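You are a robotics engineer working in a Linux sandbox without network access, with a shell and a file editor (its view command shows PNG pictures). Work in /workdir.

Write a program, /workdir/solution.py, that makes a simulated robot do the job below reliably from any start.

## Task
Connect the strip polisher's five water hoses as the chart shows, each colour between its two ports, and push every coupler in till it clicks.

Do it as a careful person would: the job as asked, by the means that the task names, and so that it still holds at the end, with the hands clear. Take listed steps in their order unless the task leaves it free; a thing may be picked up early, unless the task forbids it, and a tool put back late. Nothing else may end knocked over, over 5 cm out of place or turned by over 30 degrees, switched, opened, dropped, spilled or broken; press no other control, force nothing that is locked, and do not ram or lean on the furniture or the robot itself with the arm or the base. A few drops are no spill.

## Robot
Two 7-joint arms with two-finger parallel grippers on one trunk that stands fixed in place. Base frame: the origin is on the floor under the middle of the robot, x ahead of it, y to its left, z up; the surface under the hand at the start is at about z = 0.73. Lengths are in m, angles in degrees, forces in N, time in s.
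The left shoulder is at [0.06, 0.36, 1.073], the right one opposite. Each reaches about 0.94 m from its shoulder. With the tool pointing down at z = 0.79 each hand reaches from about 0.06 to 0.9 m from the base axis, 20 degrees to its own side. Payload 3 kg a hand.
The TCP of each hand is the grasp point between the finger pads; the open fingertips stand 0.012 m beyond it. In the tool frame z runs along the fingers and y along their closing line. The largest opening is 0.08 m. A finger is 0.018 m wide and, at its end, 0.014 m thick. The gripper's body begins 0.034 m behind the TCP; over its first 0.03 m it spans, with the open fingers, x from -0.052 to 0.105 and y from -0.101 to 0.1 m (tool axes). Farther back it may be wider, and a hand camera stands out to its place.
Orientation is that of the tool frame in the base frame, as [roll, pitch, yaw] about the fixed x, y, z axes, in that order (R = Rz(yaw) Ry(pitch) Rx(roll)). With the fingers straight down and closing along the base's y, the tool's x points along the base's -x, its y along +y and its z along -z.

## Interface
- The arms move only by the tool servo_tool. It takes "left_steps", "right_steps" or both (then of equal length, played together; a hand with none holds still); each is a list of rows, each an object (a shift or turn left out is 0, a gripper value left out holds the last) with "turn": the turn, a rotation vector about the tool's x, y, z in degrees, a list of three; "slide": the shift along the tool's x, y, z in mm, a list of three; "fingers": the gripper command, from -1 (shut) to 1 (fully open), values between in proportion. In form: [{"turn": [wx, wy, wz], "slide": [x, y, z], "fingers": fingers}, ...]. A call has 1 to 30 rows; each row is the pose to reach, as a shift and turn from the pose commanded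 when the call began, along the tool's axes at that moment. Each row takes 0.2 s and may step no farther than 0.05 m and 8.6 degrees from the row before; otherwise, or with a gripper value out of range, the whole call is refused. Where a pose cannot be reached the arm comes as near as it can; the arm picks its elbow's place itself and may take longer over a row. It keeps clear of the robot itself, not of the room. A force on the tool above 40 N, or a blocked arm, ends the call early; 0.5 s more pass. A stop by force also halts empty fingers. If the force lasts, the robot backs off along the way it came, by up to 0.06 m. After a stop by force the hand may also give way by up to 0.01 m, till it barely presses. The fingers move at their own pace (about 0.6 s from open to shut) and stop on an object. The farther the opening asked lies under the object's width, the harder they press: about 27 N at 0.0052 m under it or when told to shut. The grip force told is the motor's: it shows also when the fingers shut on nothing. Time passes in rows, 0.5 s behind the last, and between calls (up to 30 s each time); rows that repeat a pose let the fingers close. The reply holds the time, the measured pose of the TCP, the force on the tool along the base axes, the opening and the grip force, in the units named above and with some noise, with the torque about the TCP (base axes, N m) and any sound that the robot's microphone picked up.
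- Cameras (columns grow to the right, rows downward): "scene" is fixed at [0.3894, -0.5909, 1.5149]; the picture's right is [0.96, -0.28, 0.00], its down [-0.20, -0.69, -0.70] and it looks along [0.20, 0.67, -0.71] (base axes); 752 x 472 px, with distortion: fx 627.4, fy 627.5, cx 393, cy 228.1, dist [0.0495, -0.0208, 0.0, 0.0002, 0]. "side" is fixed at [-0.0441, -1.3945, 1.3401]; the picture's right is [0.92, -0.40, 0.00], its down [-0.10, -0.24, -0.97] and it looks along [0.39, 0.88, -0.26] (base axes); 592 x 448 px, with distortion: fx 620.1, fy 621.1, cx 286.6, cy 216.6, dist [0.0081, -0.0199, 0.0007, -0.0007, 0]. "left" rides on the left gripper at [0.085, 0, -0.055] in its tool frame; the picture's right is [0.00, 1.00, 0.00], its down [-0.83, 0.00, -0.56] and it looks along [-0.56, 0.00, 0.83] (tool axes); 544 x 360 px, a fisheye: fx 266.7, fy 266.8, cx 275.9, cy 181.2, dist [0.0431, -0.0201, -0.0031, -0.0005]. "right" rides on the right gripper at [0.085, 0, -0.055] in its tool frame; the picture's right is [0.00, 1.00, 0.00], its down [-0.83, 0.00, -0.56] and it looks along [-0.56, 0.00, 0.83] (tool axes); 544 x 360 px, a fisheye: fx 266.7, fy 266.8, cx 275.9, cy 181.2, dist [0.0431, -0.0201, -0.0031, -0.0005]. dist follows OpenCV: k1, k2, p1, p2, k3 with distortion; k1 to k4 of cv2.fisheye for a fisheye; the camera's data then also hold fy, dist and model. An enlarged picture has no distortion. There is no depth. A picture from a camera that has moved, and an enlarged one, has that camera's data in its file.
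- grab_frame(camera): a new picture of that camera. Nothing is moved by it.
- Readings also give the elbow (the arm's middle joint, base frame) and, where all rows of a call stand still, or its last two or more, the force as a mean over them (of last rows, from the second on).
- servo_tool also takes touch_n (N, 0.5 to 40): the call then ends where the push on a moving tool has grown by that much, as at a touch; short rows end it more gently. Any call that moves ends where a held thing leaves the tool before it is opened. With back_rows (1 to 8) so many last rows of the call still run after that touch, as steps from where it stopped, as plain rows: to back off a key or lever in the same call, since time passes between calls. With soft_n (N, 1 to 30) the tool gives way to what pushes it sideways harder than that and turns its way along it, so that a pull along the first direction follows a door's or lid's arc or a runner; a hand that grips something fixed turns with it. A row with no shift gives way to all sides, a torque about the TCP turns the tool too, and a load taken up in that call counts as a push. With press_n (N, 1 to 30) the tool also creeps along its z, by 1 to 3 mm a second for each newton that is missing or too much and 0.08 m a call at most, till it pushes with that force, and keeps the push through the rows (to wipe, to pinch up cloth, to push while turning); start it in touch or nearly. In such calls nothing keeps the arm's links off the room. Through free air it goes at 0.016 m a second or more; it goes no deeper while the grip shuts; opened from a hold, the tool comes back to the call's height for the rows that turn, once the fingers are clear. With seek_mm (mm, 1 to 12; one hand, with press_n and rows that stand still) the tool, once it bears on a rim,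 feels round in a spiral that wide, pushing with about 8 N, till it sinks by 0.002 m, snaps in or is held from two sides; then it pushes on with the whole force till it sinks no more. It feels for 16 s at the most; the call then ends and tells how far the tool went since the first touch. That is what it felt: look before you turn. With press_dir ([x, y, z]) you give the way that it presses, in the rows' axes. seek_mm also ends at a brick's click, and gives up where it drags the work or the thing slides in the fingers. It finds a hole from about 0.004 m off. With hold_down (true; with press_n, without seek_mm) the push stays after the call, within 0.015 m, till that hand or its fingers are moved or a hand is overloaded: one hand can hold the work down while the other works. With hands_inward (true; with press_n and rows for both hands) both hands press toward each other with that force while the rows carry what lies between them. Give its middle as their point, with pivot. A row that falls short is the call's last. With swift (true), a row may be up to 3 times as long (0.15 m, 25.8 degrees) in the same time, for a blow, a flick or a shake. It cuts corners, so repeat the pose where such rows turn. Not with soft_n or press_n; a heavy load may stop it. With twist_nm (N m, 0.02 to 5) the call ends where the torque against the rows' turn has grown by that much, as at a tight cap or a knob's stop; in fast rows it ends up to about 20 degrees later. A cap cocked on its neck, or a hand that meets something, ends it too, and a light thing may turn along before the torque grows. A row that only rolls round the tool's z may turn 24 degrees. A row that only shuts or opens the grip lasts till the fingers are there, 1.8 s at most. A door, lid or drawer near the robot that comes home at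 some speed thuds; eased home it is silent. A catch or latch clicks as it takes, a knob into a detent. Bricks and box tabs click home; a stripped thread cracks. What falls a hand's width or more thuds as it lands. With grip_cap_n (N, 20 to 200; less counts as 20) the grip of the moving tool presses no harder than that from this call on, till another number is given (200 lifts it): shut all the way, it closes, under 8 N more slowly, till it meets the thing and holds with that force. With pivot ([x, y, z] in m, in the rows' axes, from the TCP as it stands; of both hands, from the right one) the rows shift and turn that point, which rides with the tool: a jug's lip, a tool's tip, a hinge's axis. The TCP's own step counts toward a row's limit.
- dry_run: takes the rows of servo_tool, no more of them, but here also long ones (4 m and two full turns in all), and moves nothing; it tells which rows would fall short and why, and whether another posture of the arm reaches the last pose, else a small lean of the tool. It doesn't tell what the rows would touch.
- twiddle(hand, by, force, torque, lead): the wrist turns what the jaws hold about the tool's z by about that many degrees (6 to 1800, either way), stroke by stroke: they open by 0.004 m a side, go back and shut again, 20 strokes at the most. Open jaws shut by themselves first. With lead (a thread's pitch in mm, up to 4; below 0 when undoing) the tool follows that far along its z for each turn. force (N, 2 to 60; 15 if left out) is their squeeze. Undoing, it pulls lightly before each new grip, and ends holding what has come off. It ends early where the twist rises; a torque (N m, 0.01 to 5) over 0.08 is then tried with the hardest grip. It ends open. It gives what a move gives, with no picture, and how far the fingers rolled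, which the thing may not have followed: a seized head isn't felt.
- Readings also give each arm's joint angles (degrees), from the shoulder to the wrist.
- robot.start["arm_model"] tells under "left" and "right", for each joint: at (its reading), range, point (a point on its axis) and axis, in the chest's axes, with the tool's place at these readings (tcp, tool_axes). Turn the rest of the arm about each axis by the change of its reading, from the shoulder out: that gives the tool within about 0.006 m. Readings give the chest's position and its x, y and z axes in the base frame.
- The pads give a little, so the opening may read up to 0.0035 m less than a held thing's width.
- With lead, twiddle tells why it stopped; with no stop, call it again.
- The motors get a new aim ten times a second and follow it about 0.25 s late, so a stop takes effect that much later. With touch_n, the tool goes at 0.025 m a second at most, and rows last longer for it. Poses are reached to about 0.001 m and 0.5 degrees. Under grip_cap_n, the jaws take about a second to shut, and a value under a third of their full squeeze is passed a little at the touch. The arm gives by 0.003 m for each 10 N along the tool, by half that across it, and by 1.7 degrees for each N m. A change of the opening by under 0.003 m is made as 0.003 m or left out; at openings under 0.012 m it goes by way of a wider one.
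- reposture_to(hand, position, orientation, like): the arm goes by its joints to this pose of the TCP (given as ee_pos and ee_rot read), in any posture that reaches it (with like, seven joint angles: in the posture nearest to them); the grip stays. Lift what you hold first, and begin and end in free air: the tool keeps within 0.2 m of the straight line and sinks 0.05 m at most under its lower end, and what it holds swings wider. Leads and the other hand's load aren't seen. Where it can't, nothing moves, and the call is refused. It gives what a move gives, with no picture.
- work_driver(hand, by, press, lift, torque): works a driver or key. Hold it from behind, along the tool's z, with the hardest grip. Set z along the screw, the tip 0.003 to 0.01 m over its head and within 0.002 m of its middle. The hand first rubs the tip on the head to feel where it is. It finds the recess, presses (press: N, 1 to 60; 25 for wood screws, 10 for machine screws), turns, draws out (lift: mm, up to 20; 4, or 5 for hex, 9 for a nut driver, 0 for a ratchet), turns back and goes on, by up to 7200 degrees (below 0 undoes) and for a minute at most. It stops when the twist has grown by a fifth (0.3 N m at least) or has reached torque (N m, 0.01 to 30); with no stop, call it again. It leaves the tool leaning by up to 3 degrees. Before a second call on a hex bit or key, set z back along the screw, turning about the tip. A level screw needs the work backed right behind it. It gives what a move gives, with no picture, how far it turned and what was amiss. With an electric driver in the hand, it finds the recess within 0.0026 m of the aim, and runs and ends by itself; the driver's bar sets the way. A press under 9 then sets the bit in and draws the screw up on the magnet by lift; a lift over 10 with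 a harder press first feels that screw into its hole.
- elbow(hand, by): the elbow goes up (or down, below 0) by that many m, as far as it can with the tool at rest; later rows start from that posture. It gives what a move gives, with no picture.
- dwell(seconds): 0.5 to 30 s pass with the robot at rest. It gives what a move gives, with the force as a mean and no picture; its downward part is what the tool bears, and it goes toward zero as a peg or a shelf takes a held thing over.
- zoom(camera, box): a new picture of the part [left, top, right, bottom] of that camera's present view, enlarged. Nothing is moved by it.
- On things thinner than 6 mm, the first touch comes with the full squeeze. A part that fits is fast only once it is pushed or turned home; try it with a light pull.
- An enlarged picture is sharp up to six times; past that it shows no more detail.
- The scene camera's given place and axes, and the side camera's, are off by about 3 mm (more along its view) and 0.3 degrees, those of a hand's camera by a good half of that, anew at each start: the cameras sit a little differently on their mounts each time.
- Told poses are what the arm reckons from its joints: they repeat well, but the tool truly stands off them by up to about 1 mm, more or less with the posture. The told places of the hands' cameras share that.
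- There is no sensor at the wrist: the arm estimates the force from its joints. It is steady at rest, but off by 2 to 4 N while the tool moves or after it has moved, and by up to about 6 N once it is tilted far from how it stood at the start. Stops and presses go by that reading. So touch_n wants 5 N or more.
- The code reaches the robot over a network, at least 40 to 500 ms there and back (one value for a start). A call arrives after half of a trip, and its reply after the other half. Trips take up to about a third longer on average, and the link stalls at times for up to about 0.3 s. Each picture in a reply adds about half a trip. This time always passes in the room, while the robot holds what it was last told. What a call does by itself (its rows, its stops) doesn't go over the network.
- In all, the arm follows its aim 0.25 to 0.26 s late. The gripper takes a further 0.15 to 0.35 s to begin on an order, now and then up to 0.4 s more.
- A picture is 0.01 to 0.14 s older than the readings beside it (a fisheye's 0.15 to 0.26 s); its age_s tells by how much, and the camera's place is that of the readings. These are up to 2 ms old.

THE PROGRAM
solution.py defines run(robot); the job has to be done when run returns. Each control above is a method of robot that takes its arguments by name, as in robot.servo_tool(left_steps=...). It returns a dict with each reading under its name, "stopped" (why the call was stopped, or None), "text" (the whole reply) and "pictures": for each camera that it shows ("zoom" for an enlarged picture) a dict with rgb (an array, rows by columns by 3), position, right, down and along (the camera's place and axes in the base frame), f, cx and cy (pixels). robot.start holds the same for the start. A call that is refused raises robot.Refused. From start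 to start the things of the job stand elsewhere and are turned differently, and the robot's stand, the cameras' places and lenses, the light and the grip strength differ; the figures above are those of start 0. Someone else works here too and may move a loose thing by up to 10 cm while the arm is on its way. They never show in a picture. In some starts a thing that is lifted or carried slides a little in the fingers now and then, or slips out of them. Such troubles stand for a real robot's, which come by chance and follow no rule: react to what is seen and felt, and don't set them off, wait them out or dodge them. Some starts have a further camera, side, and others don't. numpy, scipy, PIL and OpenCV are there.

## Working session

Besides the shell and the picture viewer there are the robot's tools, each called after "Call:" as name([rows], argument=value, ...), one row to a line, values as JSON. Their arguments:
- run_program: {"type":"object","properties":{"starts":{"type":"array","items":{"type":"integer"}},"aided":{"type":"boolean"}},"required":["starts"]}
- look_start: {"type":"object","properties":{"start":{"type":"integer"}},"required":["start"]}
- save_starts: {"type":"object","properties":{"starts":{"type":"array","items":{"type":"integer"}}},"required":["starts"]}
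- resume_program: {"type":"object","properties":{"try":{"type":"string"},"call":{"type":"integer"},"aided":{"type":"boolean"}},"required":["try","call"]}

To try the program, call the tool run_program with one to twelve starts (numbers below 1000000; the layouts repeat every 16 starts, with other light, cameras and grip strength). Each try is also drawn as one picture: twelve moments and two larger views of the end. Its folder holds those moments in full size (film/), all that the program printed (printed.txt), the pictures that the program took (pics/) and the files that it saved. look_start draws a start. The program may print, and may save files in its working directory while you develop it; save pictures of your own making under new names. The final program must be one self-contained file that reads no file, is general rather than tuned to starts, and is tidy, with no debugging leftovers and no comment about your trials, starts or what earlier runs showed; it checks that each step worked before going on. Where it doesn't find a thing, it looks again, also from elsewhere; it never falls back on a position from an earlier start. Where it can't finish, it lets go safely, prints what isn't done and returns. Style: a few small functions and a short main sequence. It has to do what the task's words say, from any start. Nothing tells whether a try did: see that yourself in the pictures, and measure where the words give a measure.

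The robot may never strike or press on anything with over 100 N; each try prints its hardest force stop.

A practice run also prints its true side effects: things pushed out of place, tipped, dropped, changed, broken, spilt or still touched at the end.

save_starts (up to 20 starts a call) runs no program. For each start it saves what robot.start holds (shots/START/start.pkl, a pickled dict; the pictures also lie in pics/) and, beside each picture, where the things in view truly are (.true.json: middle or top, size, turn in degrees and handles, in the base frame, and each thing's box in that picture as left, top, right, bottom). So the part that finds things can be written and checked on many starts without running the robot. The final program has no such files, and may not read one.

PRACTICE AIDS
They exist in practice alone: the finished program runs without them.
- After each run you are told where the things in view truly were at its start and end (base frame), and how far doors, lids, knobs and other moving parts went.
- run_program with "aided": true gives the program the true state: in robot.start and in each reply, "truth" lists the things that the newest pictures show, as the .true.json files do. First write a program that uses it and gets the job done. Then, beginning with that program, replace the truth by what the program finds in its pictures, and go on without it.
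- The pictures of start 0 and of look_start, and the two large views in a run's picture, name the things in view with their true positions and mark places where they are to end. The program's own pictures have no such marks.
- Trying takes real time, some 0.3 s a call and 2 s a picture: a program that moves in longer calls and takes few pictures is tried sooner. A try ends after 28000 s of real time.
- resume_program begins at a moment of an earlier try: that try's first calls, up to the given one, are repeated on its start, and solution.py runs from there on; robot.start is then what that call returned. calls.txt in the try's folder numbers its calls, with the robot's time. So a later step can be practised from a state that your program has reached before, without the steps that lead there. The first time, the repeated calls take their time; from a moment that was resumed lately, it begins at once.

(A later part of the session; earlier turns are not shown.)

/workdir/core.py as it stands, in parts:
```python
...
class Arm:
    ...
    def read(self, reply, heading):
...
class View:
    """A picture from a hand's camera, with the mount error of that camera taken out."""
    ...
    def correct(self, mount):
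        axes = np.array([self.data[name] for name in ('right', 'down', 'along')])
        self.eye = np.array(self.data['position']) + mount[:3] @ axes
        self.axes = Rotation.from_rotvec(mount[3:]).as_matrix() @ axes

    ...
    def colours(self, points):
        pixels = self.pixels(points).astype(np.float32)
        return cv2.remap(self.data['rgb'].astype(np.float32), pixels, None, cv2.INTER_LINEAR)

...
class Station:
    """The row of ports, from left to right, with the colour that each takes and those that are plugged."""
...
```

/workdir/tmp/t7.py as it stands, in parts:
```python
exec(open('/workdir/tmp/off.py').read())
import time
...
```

```bash
cd /workdir; cat > lg.sh <<'E'
# usage: lg.sh run  -> compact log
grep -v '^       ' /workdir/runs/$1/log.txt | sed -E 's/^(SURVEY [0-9]+ #[0-9]+).*plugged (\[[^]]*\]).*/\1 \2/; s/ \(d[^)]*\) ->//; s/clutter/cl/; s/truepitch/tp/' | awk '{ if ($1=="SURVEY") printf "\n%s %s",$2,$3; else printf " |%s",$0 } END {print ""}' | sed -E 's/ +/ /g; s/INSPECT //' | cut -c1-${2:-330}
E
sh lg.sh 010_start0
```

```text
 |PORTS (np.float64(0.6791), array([ 0.453, 0.385, 0.295, 0.251, 0.206, 0.163, 0.066, 0.003, -0.082, -0.167]), array([0.781, 0.781, 0.781, 0.781, 0.781, 0.781, 0.771, 0.781, 0.781, 0.781])) |CHART ('black', 'blue', 'blue', 'red', 'yellow', 'green', 'black', 'green', 'red', 'yellow')
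0 #24 | right red (d0.052 y-0.212 z0.738 h276 p0) ERR along 1.4 lat 0.5 z -0.4 h 0 tp 0 score 1.47 cl [0.0, 0.0, 0.0, 0.0, 0.0] room -0.048 | FETCH to (d0.120 y-0.224 z0.738) | ENDS True w 0.0268 dz 1.5 tilt -10
1 #47 | left blue (d0.056 y0.075 z0.738 h272 p0) ERR along 1.8 lat 0.4 z 0.0 h -1 tp 0 score 1.46 cl [0.0, 0.0, 0.0, 0.0, 0.0] room -0.045 | FETCH to (d0.144 y0.039 z0.738) | ENDS True w 0.0268 dz 0.5 tilt -10
2 #70 | left blue (d0.071 y0.338 z0.738 h69 p-2) ERR along -0.6 lat -1.5 z -1.3 h 0 tp 4 score 1.45 cl [0.0, 0.08, 0.0, 0.0, 0.14] room -0.020 | FETCH to (d0.148 y0.370 z0.738) | ENDS True w 0.0268 dz 0.6 tilt -10
3 #93 | left yellow (d0.102 y0.364 z0.738 h96 p-0) ERR along -1.0 lat -1.3 z -0.3 h -1 tp 0 score 1.48 cl [0.0, 0.0, 0.0, 0.0, 0.02] room -0.007 | FETCH to (d0.144 y0.408 z0.738) | ENDS True w 0.0268 dz 1.0 tilt -10
4 #116 | right yellow (d0.103 y-0.132 z0.738 h274 p0) ERR along 1.4 lat -0.2 z -0.3 h -1 tp 0 score 1.43 cl [0.18, 0.0, 0.0, 0.0, 0.03] room 0.003 | FETCH to (d0.120 y-0.128 z0.738) | ENDS True w 0.0268 dz 1.5 tilt -10
5 #139 | left red (d0.121 y0.275 z0.738 h95 p-1) ERR along -1.5 lat -0.9 z 0.4 h -0 tp 0 score 1.48 cl [0.0, 0.23, 0.0, 0.0, 0.05] room 0.014 | FETCH to (d0.208 y0.279 z0.738) | ENDS True w 0.0268 dz 0.1 tilt -10
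6 #162 | right yellow (d0.117 y-0.130 z0.738 h275 p0) ERR along 1.0 lat -0.7 z 0.1 h -0 tp 0 score 1.44 cl [0.15, 0.0, 0.0, 0.0, 0.02] room 0.017 | FETCH to (d0.132 y-0.134 z0.738) | ENDS True w 0.0268 dz 0.6 tilt -10
7 #185 | right red (d0.122 y-0.212 z0.737 h273 p-0) ERR along 0.9 lat 0.7 z -1.3 h 1 tp 0 score 1.46 cl [0.0, 0.0, 0.0, 0.0, 0.0] room 0.022 | SIDES True w 0.0155 z 0.7462 | PUSH True at [-17.7 1.7 9.6] w 0.0155
8 #213 | left black (d0.139 y0.437 z0.737 h82 p-0) ERR along -0.4 lat -1.1 z -0.9 h -1 tp 0 score 1.18 cl [0.0, 0.09, 0.0, 0.0, 0.05] room 0.041 | FETCH to (d0.144 y0.445 z0.738) | ENDS True w 0.0268 dz 3.5 tilt -10
9 #234 | left black (d0.136 y0.442 z0.737 h80 p-1) ERR along -0.1 lat -1.3 z -1.0 h -2 tp 0 score 1.27 cl [0.0, 0.05, 0.0, 0.0, 0.03] room 0.039 | FETCH to (d0.140 y0.446 z0.738) | ENDS True w 0.0268 dz 1.6 tilt -10
10 #257 | left blue (d0.133 y0.374 z0.738 h85 p0) ERR along -0.8 lat -0.8 z -0.2 h 0 tp 0 score 1.48 cl [0.0, 0.0, 0.0, 0.0, 0.38] room 0.033 | FETCH to (d0.208 y0.382 z0.738) | ENDS True w 0.0268 dz 0.9 tilt -10
11 #280 | left black (d0.141 y0.447 z0.737 h82 p-0) ERR along -0.5 lat -1.1 z -0.8 h -0 tp 0 score 1.28 cl [0.0, 0.0, 0.0, 0.0, 0.0] room 0.043 | SIDES True w 0.0155 z 0.7458 | PUSH True at [-20.8 0.2 8.9] w 0.0155
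12 #307 | left yellow (d0.163 y0.404 z0.737 h80 p0) ERR along -0.9 lat -1.3 z -0.7 h -0 tp 0 score 1.48 cl [0.0, 0.0, 0.0, 0.0, 0.0] room 0.064 | SIDES True w 0.0155 z 0.746 | PUSH True at [-20.8 1. 8.9] w 0.0155
13 #334 | right yellow (d0.121 y-0.208 z0.737 h289 p1) ERR along 1.7 lat -0.2 z -0.6 h 0 tp 0 score 1.46 cl [0.0, 0.0, 0.0, 0.0, 0.0] room 0.016 | SIDES True w 0.0155 z 0.7462 | PUSH True at [-17.5 1.3 8.6] w 0.0155
14 #361 | left blue (d0.177 y-0.010 z0.738 h248 p1) ERR along 1.0 lat 0.3 z -0.0 h -1 tp 0 score 1.30 cl [0.28, 0.05, 0.0, 0.0, 0.03] room 0.037 | FETCH to (d0.184 y-0.066 z0.738) | ENDS False w 0.0 dz 3.1 tilt -10
15 #381 | left red (d0.181 y0.309 z0.739 h88 p-1) ERR along -1.6 lat -1.6 z -0.0 h 1 tp 0 score 1.41 cl [0.0, 0.11, 0.0, 0.2, 0.32] room 0.037 | FETCH to (d0.196 y0.357 z0.738) | ENDS False w 0.0 dz 4.7 tilt -10
16 #401 | left blue (d0.174 y-0.012 z0.737 h250 p1) ERR along 0.7 lat 1.3 z -0.5 h 1 tp 0 score 1.32 cl [0.25, 0.07, 0.0, 0.0, 0.01] room 0.038 | FETCH to (d0.196 y-0.068 z0.738) | ENDS False w 0.0 dz 3.8 tilt -10
17 #421 | left red (d0.180 y0.316 z0.738 h86 p-0) ERR along -1.2 lat -1.5 z -1.3 h -2 tp 0 score 1.44 cl [0.0, 0.07, 0.0, 0.06, 0.38] room 0.039 | FETCH to (d0.192 y0.364 z0.738) | ENDS True w 0.0268 dz 2.2 tilt -10
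18 #444 | left blue (d0.107 y0.007 z0.737 h282 p0) ERR along 2.0 lat 0.6 z -0.6 h -1 tp 1 score 1.45 cl [0.05, 0.0, 0.0, 0.0, 0.02] room 0.010 | SIDES True w 0.0155 z 0.7453 | PUSH True at [-18.6 1.3 8.6] w 0.0155
19 #471 | right black (d0.215 y-0.011 z0.737 h259 p0) ERR along 0.5 lat 0.7 z -1.0 h -1 tp 0 score 1.31 cl [0.0, 0.0, 0.0, 0.0, 0.0] room 0.069 | SIDES True w 0.0155 z 0.7461 | PUSH True at [-18.6 1.7 8.5] w 0.0155
20 #498 | left red (d0.173 y0.305 z0.739 h102 p-3) ERR along -1.8 lat -1.6 z -0.5 h -0 tp 2 score 1.20 cl [0.0, 0.0, 0.0, 0.25, 0.13] room 0.021 | SIDES False w 0.0241 z 0.7576
21 #517 | left red (d0.172 y0.305 z0.740 h102 p-3) ERR along -2.0 lat -1.0 z 0.4 h -1 tp 2 score 1.22 cl [0.0, 0.0, 0.0, 0.25, 0.15] room 0.021 | FETCH to (d0.220 y0.357 z0.738) | ENDS True w 0.027 dz -0.7 tilt -10
22 #540 | right green (d0.241 y-0.116 z0.737 h273 p0) ERR along 1.7 lat -0.0 z -0.9 h -0 tp 0 score 1.46 cl [0.0, 0.0, 0.0, 0.0, 0.0] room 0.096 | SIDES True w 0.0155 z 0.7462 | PUSH True at [-18.5 1.4 8.7] w 0.0155
23 #567 | left red (d0.194 y0.337 z0.738 h107 p-5) ERR along -1.0 lat -1.1 z -1.2 h 1 tp 2 score 1.23 cl [0.0, 0.0, 0.0, 0.21, 0.0] room 0.030 | FETCH to (d0.236 y0.385 z0.738) | ENDS False w 0.036 dz 6.0 tilt -10 |END 986.5 [0, 2, 4, 6, 7, 8, 9]
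```

View /workdir/runs/010_start0/film.png

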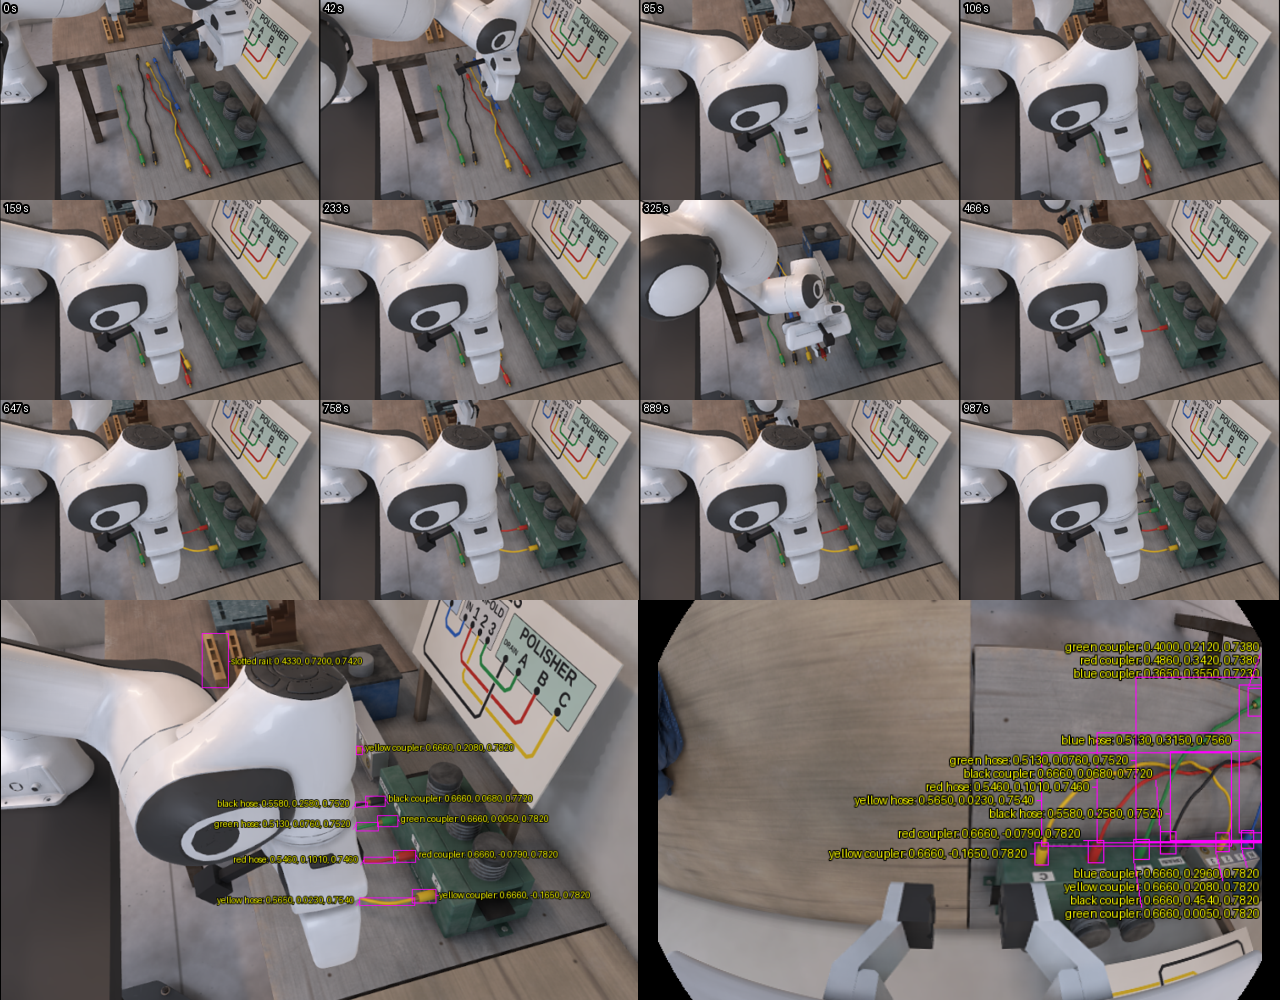

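```bash
cd /workdir; cat > tmp/off.py <<'E'
import pickle,glob,json,sys,re
exec(open('/workdir/core.py').read())
np.set_printoptions(precision=4,suppress=True,linewidth=200)
def load(run):
    out=[]
    with open('/workdir/runs/'+run+'/views.pkl','rb') as f:
        while True:
            try: d=pickle.load(f)
            except EOFError: return out
            v=View.__new__(View); v.__dict__.update(d); v.correct(d['mount']); out.append(v)
def station_of(run):
    t=open('/workdir/runs/'+run+'/log.txt').read(); l=t[t.index('PORTS'):t.index('CHART')].split('\n       ')[0]
    n=[float(x) for x in re.findall(r'-?\d+\.\d*',l.replace('float64',''))][:21]
    return Station(np.c_[[n[0]]*10,n[1:11],n[11:21]],'black blue blue red yellow green black green red yellow'.split())
E
cat > tmp/map.py <<'E'
# map.py run [cols] [rounds a:b] [grain]
exec(open('/workdir/tmp/off.py').read())
def maps(run,sl,g):
    V=[v for v in load(run) if v.tag=='survey']; st=station_of(run); ims=[]
    X,Y=np.meshgrid(np.arange(st.face+.03,st.face-.36,-g),np.arange(st.middle+.44,st.middle-.44,-g),indexing='ij'); P=np.dstack([X,Y,X*0+.74])
    prs=[(V[i],V[i+1]) for i in range(len(V)-1) if V[i].side=='left' and V[i+1].side=='right']
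    for i,(a,b) in list(enumerate(prs))[sl]:
        im=np.where((Y>st.middle)[...,None],a.colours(P)/a.grey,b.colours(P)/b.grey)
        im=np.clip(im*140,0,255).astype(np.uint8)[:,:,::-1].copy(); im[-1]=0; im[:,-1]=0
        cv2.putText(im,f'{run[4:]} {i}',(3,im.shape[0]-5),0,.45,(0,255,255),1); ims.append(im)
    return ims
cols=int(sys.argv[1]); g=.88*cols/1380; ims=[]
for a in sys.argv[2:]:
    run,_,s=a.partition('@'); ims+=maps(run,slice(*[int(x) if x else None for x in s.split(':')]) if s else slice(None),g)
H=min(i.shape[0] for i in ims); W=min(i.shape[1] for i in ims); ims=[i[:H,:W] for i in ims]
while len(ims)%cols: ims.append(ims[0]*0)
cv2.imwrite('/workdir/tmp/a.png',np.vstack([np.hstack(ims[i:i+cols]) for i in range(0,len(ims),cols)]))
E
python tmp/map.py 3 010_start0@3:
```

```text
(no output)
```

View /workdir/tmp/a.png

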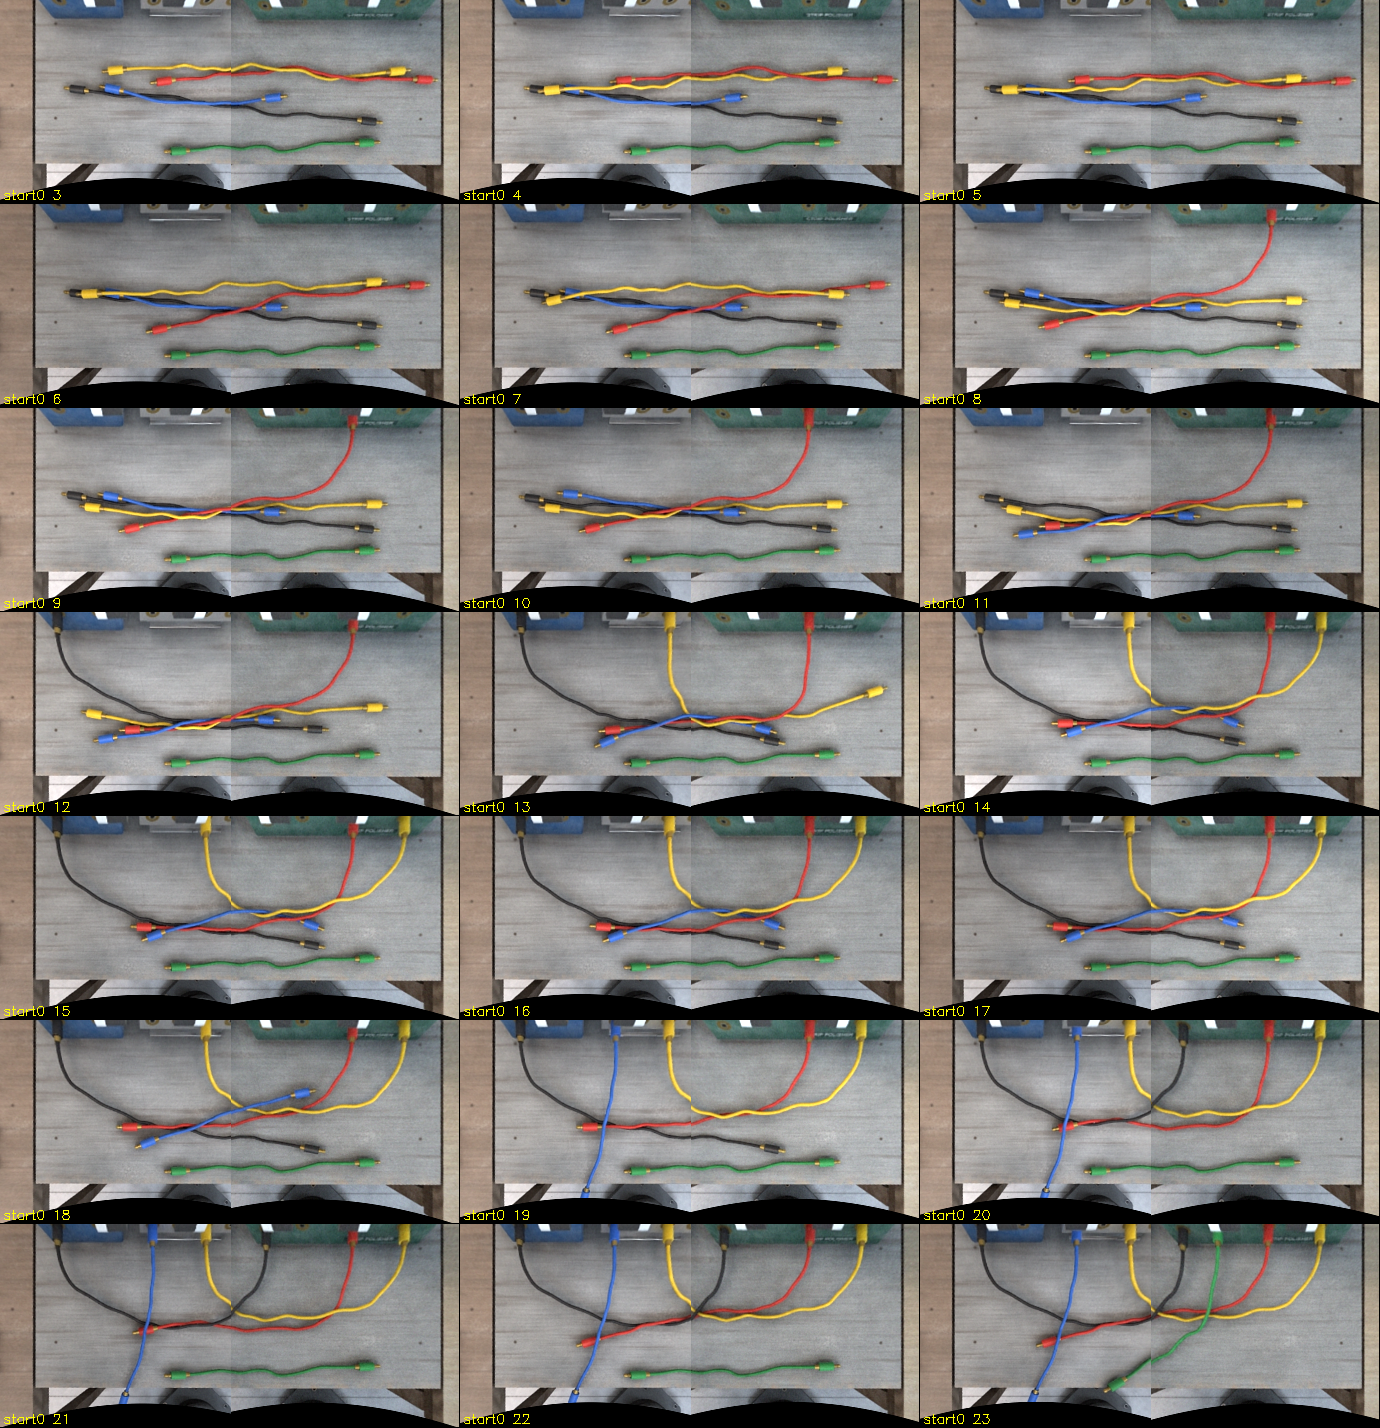

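```bash
cd /workdir; sed -i 's/s\/clutter\/cl\/;/s\/clutter\/cl\/; s\/ERR along [^ ]* lat [^ ]* z [^ ]* h [^ ]* \/\/; s\/0\\.0,\/0,\/g; s\/score\/s\/;/' lg.sh; sh lg.sh 010_start6 | tail -n +2; sh lg.sh 010_start14 | tail -n +2;  python tmp/map.py 3 010_start6@::2 010_start14@5::2
```

```text
0 #24 | left blue (d0.054 y0.036 z0.738 h271 p-0) tp 0 s 1.46 cl [0, 0.28, 0, 0, 0.09] room -0.047 | FETCH to (d0.144 y0.048 z0.738) | ENDS True w 0.0268 dz 1.0 tilt -10
1 #47 | left blue (d0.056 y0.343 z0.737 h68 p1) tp 0 s 1.46 cl [0, 0, 0, 0, 0.0] room -0.033 | FETCH to (d0.112 y0.455 z0.738) | ENDS True w 0.0268 dz 2.1 tilt -10
2 #70 | right yellow (d0.062 y-0.127 z0.739 h275 p-0) tp 0 s 1.46 cl [0, 0, 0, 0, 0.0] room -0.038 | FETCH to (d0.120 y-0.151 z0.738) | ENDS True w 0.0268 dz -0.8 tilt -10
3 #93 | left yellow (d0.101 y0.388 z0.739 h92 p-0) tp 0 s 1.48 cl [0, 0, 0, 0, 0.02] room -0.002 | FETCH to (d0.124 y0.424 z0.738) | ENDS True w 0.0268 dz -0.2 tilt -10
4 #116 | right yellow (d0.111 y-0.117 z0.738 h272 p-1) tp 0 s 1.35 cl [0.06, 0.06, 0, 0, 0.06] room 0.011 | FETCH to (d0.128 y-0.113 z0.738) | ENDS True w 0.0268 dz 1.0 tilt -10
5 #139 | left blue (d0.112 y0.457 z0.738 h79 p3) tp -3 s 1.34 cl [0, 0.02, 0, 0, 0.0] room 0.015 | SIDES True w 0.0154 z 0.7465 | PUSH True at [-19.2 0.7 8.1] w 0.0154
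6 #166 | right red (d0.134 y-0.093 z0.739 h276 p-0) tp 0 s 1.46 cl [0, 0.29, 0, 0, 0.05] room 0.035 | FETCH to (d0.176 y-0.101 z0.738) | ENDS True w 0.0268 dz 0.4 tilt -10
7 #189 | right yellow (d0.117 y-0.166 z0.739 h267 p-0) tp 0 s 1.46 cl [0, 0, 0, 0, 0.0] room 0.012 | SIDES True w 0.0153 z 0.7462 | PUSH True at [-18.2 0.5 8.4] w 0.0154
8 #216 | left red (d0.149 y0.395 z0.738 h91 p-0) tp 0 s 1.48 cl [0, 0, 0, 0, 0.0] room 0.003 | FETCH to (d0.156 y0.367 z0.738) | ENDS True w 0.0268 dz 1.1 tilt -10
9 #239 | left red (d0.147 y0.386 z0.737 h94 p-1) tp 0 s 1.47 cl [0, 0, 0, 0, 0.0] room 0.001 | FETCH to (d0.204 y0.454 z0.738) | ENDS True w 0.0268 dz 1.3 tilt -10
10 #262 | right black (d0.174 y-0.134 z0.736 h276 p2) tp 0 s 1.26 cl [0, 0, 0, 0, 0.0] room 0.044 | SIDES True w 0.0153 z 0.7461 | PUSH True at [-17.3 1. 8.2] w 0.0153
11 #289 | left red (d0.172 y0.509 z0.750 h90 p-0) tp 0 s 1.49 cl [0, 0, 0, 0, 0.03] room 0.038 | SIDES True w 0.0154 z 0.755 | PUSH True at [-18.6 0.4 4.9] w 0.0154
12 #317 | left yellow (d0.130 y0.260 z0.739 h75 p-4) tp 5 s 1.44 cl [0.1, 0, 0, 0.09, 0.05] room 0.017 | FETCH to (d0.172 y0.280 z0.738) | ENDS True w 0.0268 dz -0.3 tilt -10
13 #340 | left black (d0.185 y0.470 z0.737 h73 p1) tp 0 s 1.29 cl [0, 0, 0, 0, 0.0] room 0.046 | SIDES True w 0.0154 z 0.7464 | PUSH True at [-18.5 0.8 8.6] w 0.0154
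14 #367 | left blue (d0.148 y0.165 z0.740 h248 p2) tp -7 s 1.41 cl [0, 0.22, 0, 0, 0.39] room 0.026 | FETCH to (d0.224 y0.193 z0.738) | ENDS True w 0.027 dz -1.2 tilt -10
15 #390 | left yellow (d0.133 y0.286 z0.740 h87 p-5) tp 6 s 1.46 cl [0, 0.01, 0, 0, 0.25] room 0.001 | FETCH to (d0.184 y0.354 z0.738) | ENDS True w 0.0268 dz 0.1 tilt -10
16 #413 | left yellow (d0.168 y0.311 z0.744 h102 p-6) tp 5 s 1.45 cl [0, 0, 0, 0.16, 0.22] room 0.022 | SIDES False w 0.024 z 0.7563
17 #432 | left yellow (d0.169 y0.310 z0.743 h102 p-7) tp 6 s 1.44 cl [0, 0, 0, 0.17, 0.22] room 0.021 | FETCH to (d0.220 y0.382 z0.738) | ENDS False w 0.0 dz -0.0 tilt -10
18 #452 | left green (d0.239 y0.342 z0.739 h74 p-1) tp 0 s 1.48 cl [0, 0, 0, 0, 0.0] room 0.100 | SIDES True w 0.0153 z 0.7464 | PUSH True at [-18.8 0.5 8.4] w 0.0154
19 #479 | left blue (d0.214 y0.189 z0.739 h241 p-2) tp 0 s 1.38 cl [0.06, 0, 0, 0, 0.01] room 0.043 | FETCH to (d0.212 y0.085 z0.738) | ENDS True w 0.0268 dz -0.3 tilt -10
20 #501 | left yellow (d0.114 y0.287 z0.740 h78 p-3) tp 6 s 1.41 cl [0, 0, 0, 0.19, 0.02] room -0.005 | FETCH to (d0.212 y0.307 z0.738) | ENDS True w 0.0268 dz -0.8 tilt -10
21 #524 | left blue (d0.176 y0.162 z0.755 h251 p11) tp -17 s 1.34 cl [0.32, 0.34, 0, 0, 0.09] room 0.023 | SIDES True w 0.0159 z 0.7602 | PUSH False at [-21.7 1.2 4. ] w 0.0151
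22 #556 | left yellow (d0.098 y0.299 z0.745 h74 p1) tp 0 s 1.48 cl [0.15, 0, 0, 0, 0.05] room 0.000 | FETCH to (d0.220 y0.335 z0.738) | ENDS False w 0.0 dz -1.9 tilt -10
23 #576 | left yellow (d0.098 y0.306 z0.741 h78 p-3) tp 4 s 1.46 cl [0.08, 0, 0, 0, 0.02] room -0.007 | FETCH to (d0.232 y0.334 z0.738) | ENDS True w 0.027 dz -0.8 tilt -10 |END 1096.4 [0, 1, 3, 5, 6, 9]
0 #24 | left blue (d0.053 y0.111 z0.736 h270 p-0) tp 0 s 1.43 cl [0, 0, 0, 0, 0.0] room -0.048 | FETCH to (d0.148 y0.099 z0.738) | ENDS True w 0.0267 dz 2.7 tilt -10
1 #47 | left blue (d0.078 y0.400 z0.737 h76 p0) tp 0 s 1.45 cl [0, 0, 0, 0, 0.0] room -0.017 | FETCH to (d0.116 y0.432 z0.738) | ENDS True w 0.0267 dz 2.5 tilt -10
2 #70 | right yellow (d0.093 y-0.198 z0.737 h272 p0) tp 0 s 1.46 cl [0, 0, 0, 0, 0.0] room -0.007 | FETCH to (d0.120 y-0.206 z0.738) | ENDS True w 0.0267 dz 1.2 tilt -10
3 #93 | left yellow (d0.111 y0.333 z0.737 h92 p-0) tp 0 s 1.46 cl [0, 0, 0, 0.26, 0.08] room 0.007 | FETCH to (d0.216 y0.333 z0.738) | ENDS True w 0.0267 dz 1.4 tilt -10
4 #116 | left blue (d0.117 y0.432 z0.738 h80 p0) tp 0 s 1.46 cl [0, 0, 0, 0, 0.0] room 0.020 | SIDES True w 0.0153 z 0.7466 | PUSH True at [-18.9 0.1 9.3] w 0.015
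5 #143 | right yellow (d0.119 y-0.149 z0.738 h276 p-0) tp 0 s 1.46 cl [0, 0, 0, 0, 0.01] room 0.020 | SIDES True w 0.0153 z 0.746 | PUSH True at [-19.6 0.1 9. ] w 0.0153
6 #172 | left red (d0.155 y0.392 z0.738 h91 p-1) tp 0 s 1.47 cl [0, 0, 0, 0, 0.24] room 0.009 | FETCH to (d0.180 y0.396 z0.738) | ENDS True w 0.0267 dz 1.4 tilt -10
7 #195 | left black (d0.177 y0.481 z0.736 h89 p1) tp 0 s 1.30 cl [0, 0, 0, 0, 0.04] room 0.032 | SIDES True w 0.0153 z 0.7461 | PUSH True at [-18.9 0.5 9.1] w 0.0153
8 #222 | right red (d0.143 y-0.090 z0.736 h272 p7) tp 0 s 1.13 cl [0, 0.02, 0, 0, 0.02] room 0.042 | SIDES False w 0.018 z 0.7463
9 #242 | right red (d0.139 y-0.090 z0.738 h274 p-2) tp 0 s 1.23 cl [0, 0.13, 0, 0, 0.05] room 0.039 | FETCH to (d0.152 y-0.094 z0.738) | ENDS True w 0.0267 dz 0.7 tilt -10
10 #265 | right red (d0.147 y-0.093 z0.738 h275 p-1) tp 0 s 1.38 cl [0, 0.3, 0, 0, 0.06] room 0.047 | FETCH to (d0.160 y-0.105 z0.738) | ENDS True w 0.0267 dz 0.7 tilt -10
11 #288 | left red (d0.174 y0.393 z0.737 h90 p-0) tp 0 s 1.47 cl [0, 0, 0, 0, 0.0] room 0.028 | SIDES True w 0.0153 z 0.7464 | PUSH True at [-19.4 -0.1 9.3] w 0.0153
12 #315 | left blue (d0.183 y0.170 z0.739 h264 p-1) tp 0 s 1.41 cl [0, 0, 0, 0, 0.11] room 0.030 | FETCH to (d0.136 y0.050 z0.738) | ENDS True w 0.0267 dz 0.5 tilt -10
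13 #338 | left blue (d0.088 y0.354 z0.737 h74 p-3) tp 4 s 1.43 cl [0, 0, 0, 0, 0.0] room -0.006 | FETCH to (d0.180 y0.382 z0.738) | ENDS True w 0.0267 dz 1.7 tilt -10
14 #361 | left yellow (d0.209 y0.261 z0.737 h86 p-1) tp 0 s 1.46 cl [0, 0.09, 0.2, 0, 0.1] room 0.065 | FETCH to (d0.224 y0.309 z0.738) | ENDS True w 0.0267 dz 1.9 tilt -10
15 #384 | right black (d0.205 y-0.013 z0.737 h264 p2) tp 0 s 1.36 cl [0.04, 0, 0, 0, 0.02] room 0.096 | SIDES False w 0.0237 z 0.7508
16 #403 | right black (d0.205 y-0.013 z0.737 h264 p1) tp 0 s 1.36 cl [0.04, 0, 0, 0, 0.02] room 0.096 | SIDES False w 0.0237 z 0.7511
17 #422 | left blue (d0.183 y0.382 z0.738 h90 p0) tp -1 s 1.45 cl [0, 0, 0, 0, 0.0] room 0.037 | FETCH to (d0.220 y0.386 z0.738) | ENDS True w 0.0267 dz 1.6 tilt -10
18 #445 | left green (d0.235 y0.273 z0.737 h91 p0) tp 0 s 1.46 cl [0, 0.16, 0, 0, 0.04] room 0.087 | FETCH to (d0.212 y0.345 z0.738) | ENDS True w 0.0267 dz 2.1 tilt -10
19 #468 | left green (d0.209 y0.346 z0.739 h91 p-7) tp 7 s 1.44 cl [0, 0.05, 0, 0.19, 0.06] room 0.061 | FETCH to (d0.184 y0.394 z0.738) | ENDS True w 0.0267 dz -0.2 tilt -10
20 #491 | left green (d0.182 y0.395 z0.737 h87 p-2) tp 1 s 1.47 cl [0, 0, 0, 0, 0.0] room 0.036 | SIDES True w 0.0153 z 0.7461 | PUSH True at [-18.6 -0.3 10. ] w 0.0153
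21 #518 | left blue (d0.141 y0.076 z0.737 h285 p1) tp 0 s 1.44 cl [0, 0.05, 0, 0, 0.04] room 0.017 | FETCH to (d0.236 y0.052 z0.738) | ENDS True w 0.0267 dz 1.9 tilt -10
22 #541 | right black (d0.205 y-0.013 z0.737 h264 p1) tp 0 s 1.36 cl [0.04, 0, 0, 0, 0.01] room 0.097 | SIDES False w 0.0237 z 0.7517
23 #560 | right red (d0.191 y-0.143 z0.737 h268 p-0) tp 0 s 1.46 cl [0, 0, 0, 0, 0.0] room 0.045 | FETCH to (d0.200 y-0.179 z0.738) | ENDS True w 0.0267 dz 1.3 tilt -10 |END 1095.0 [0, 1, 3, 5, 9]
```

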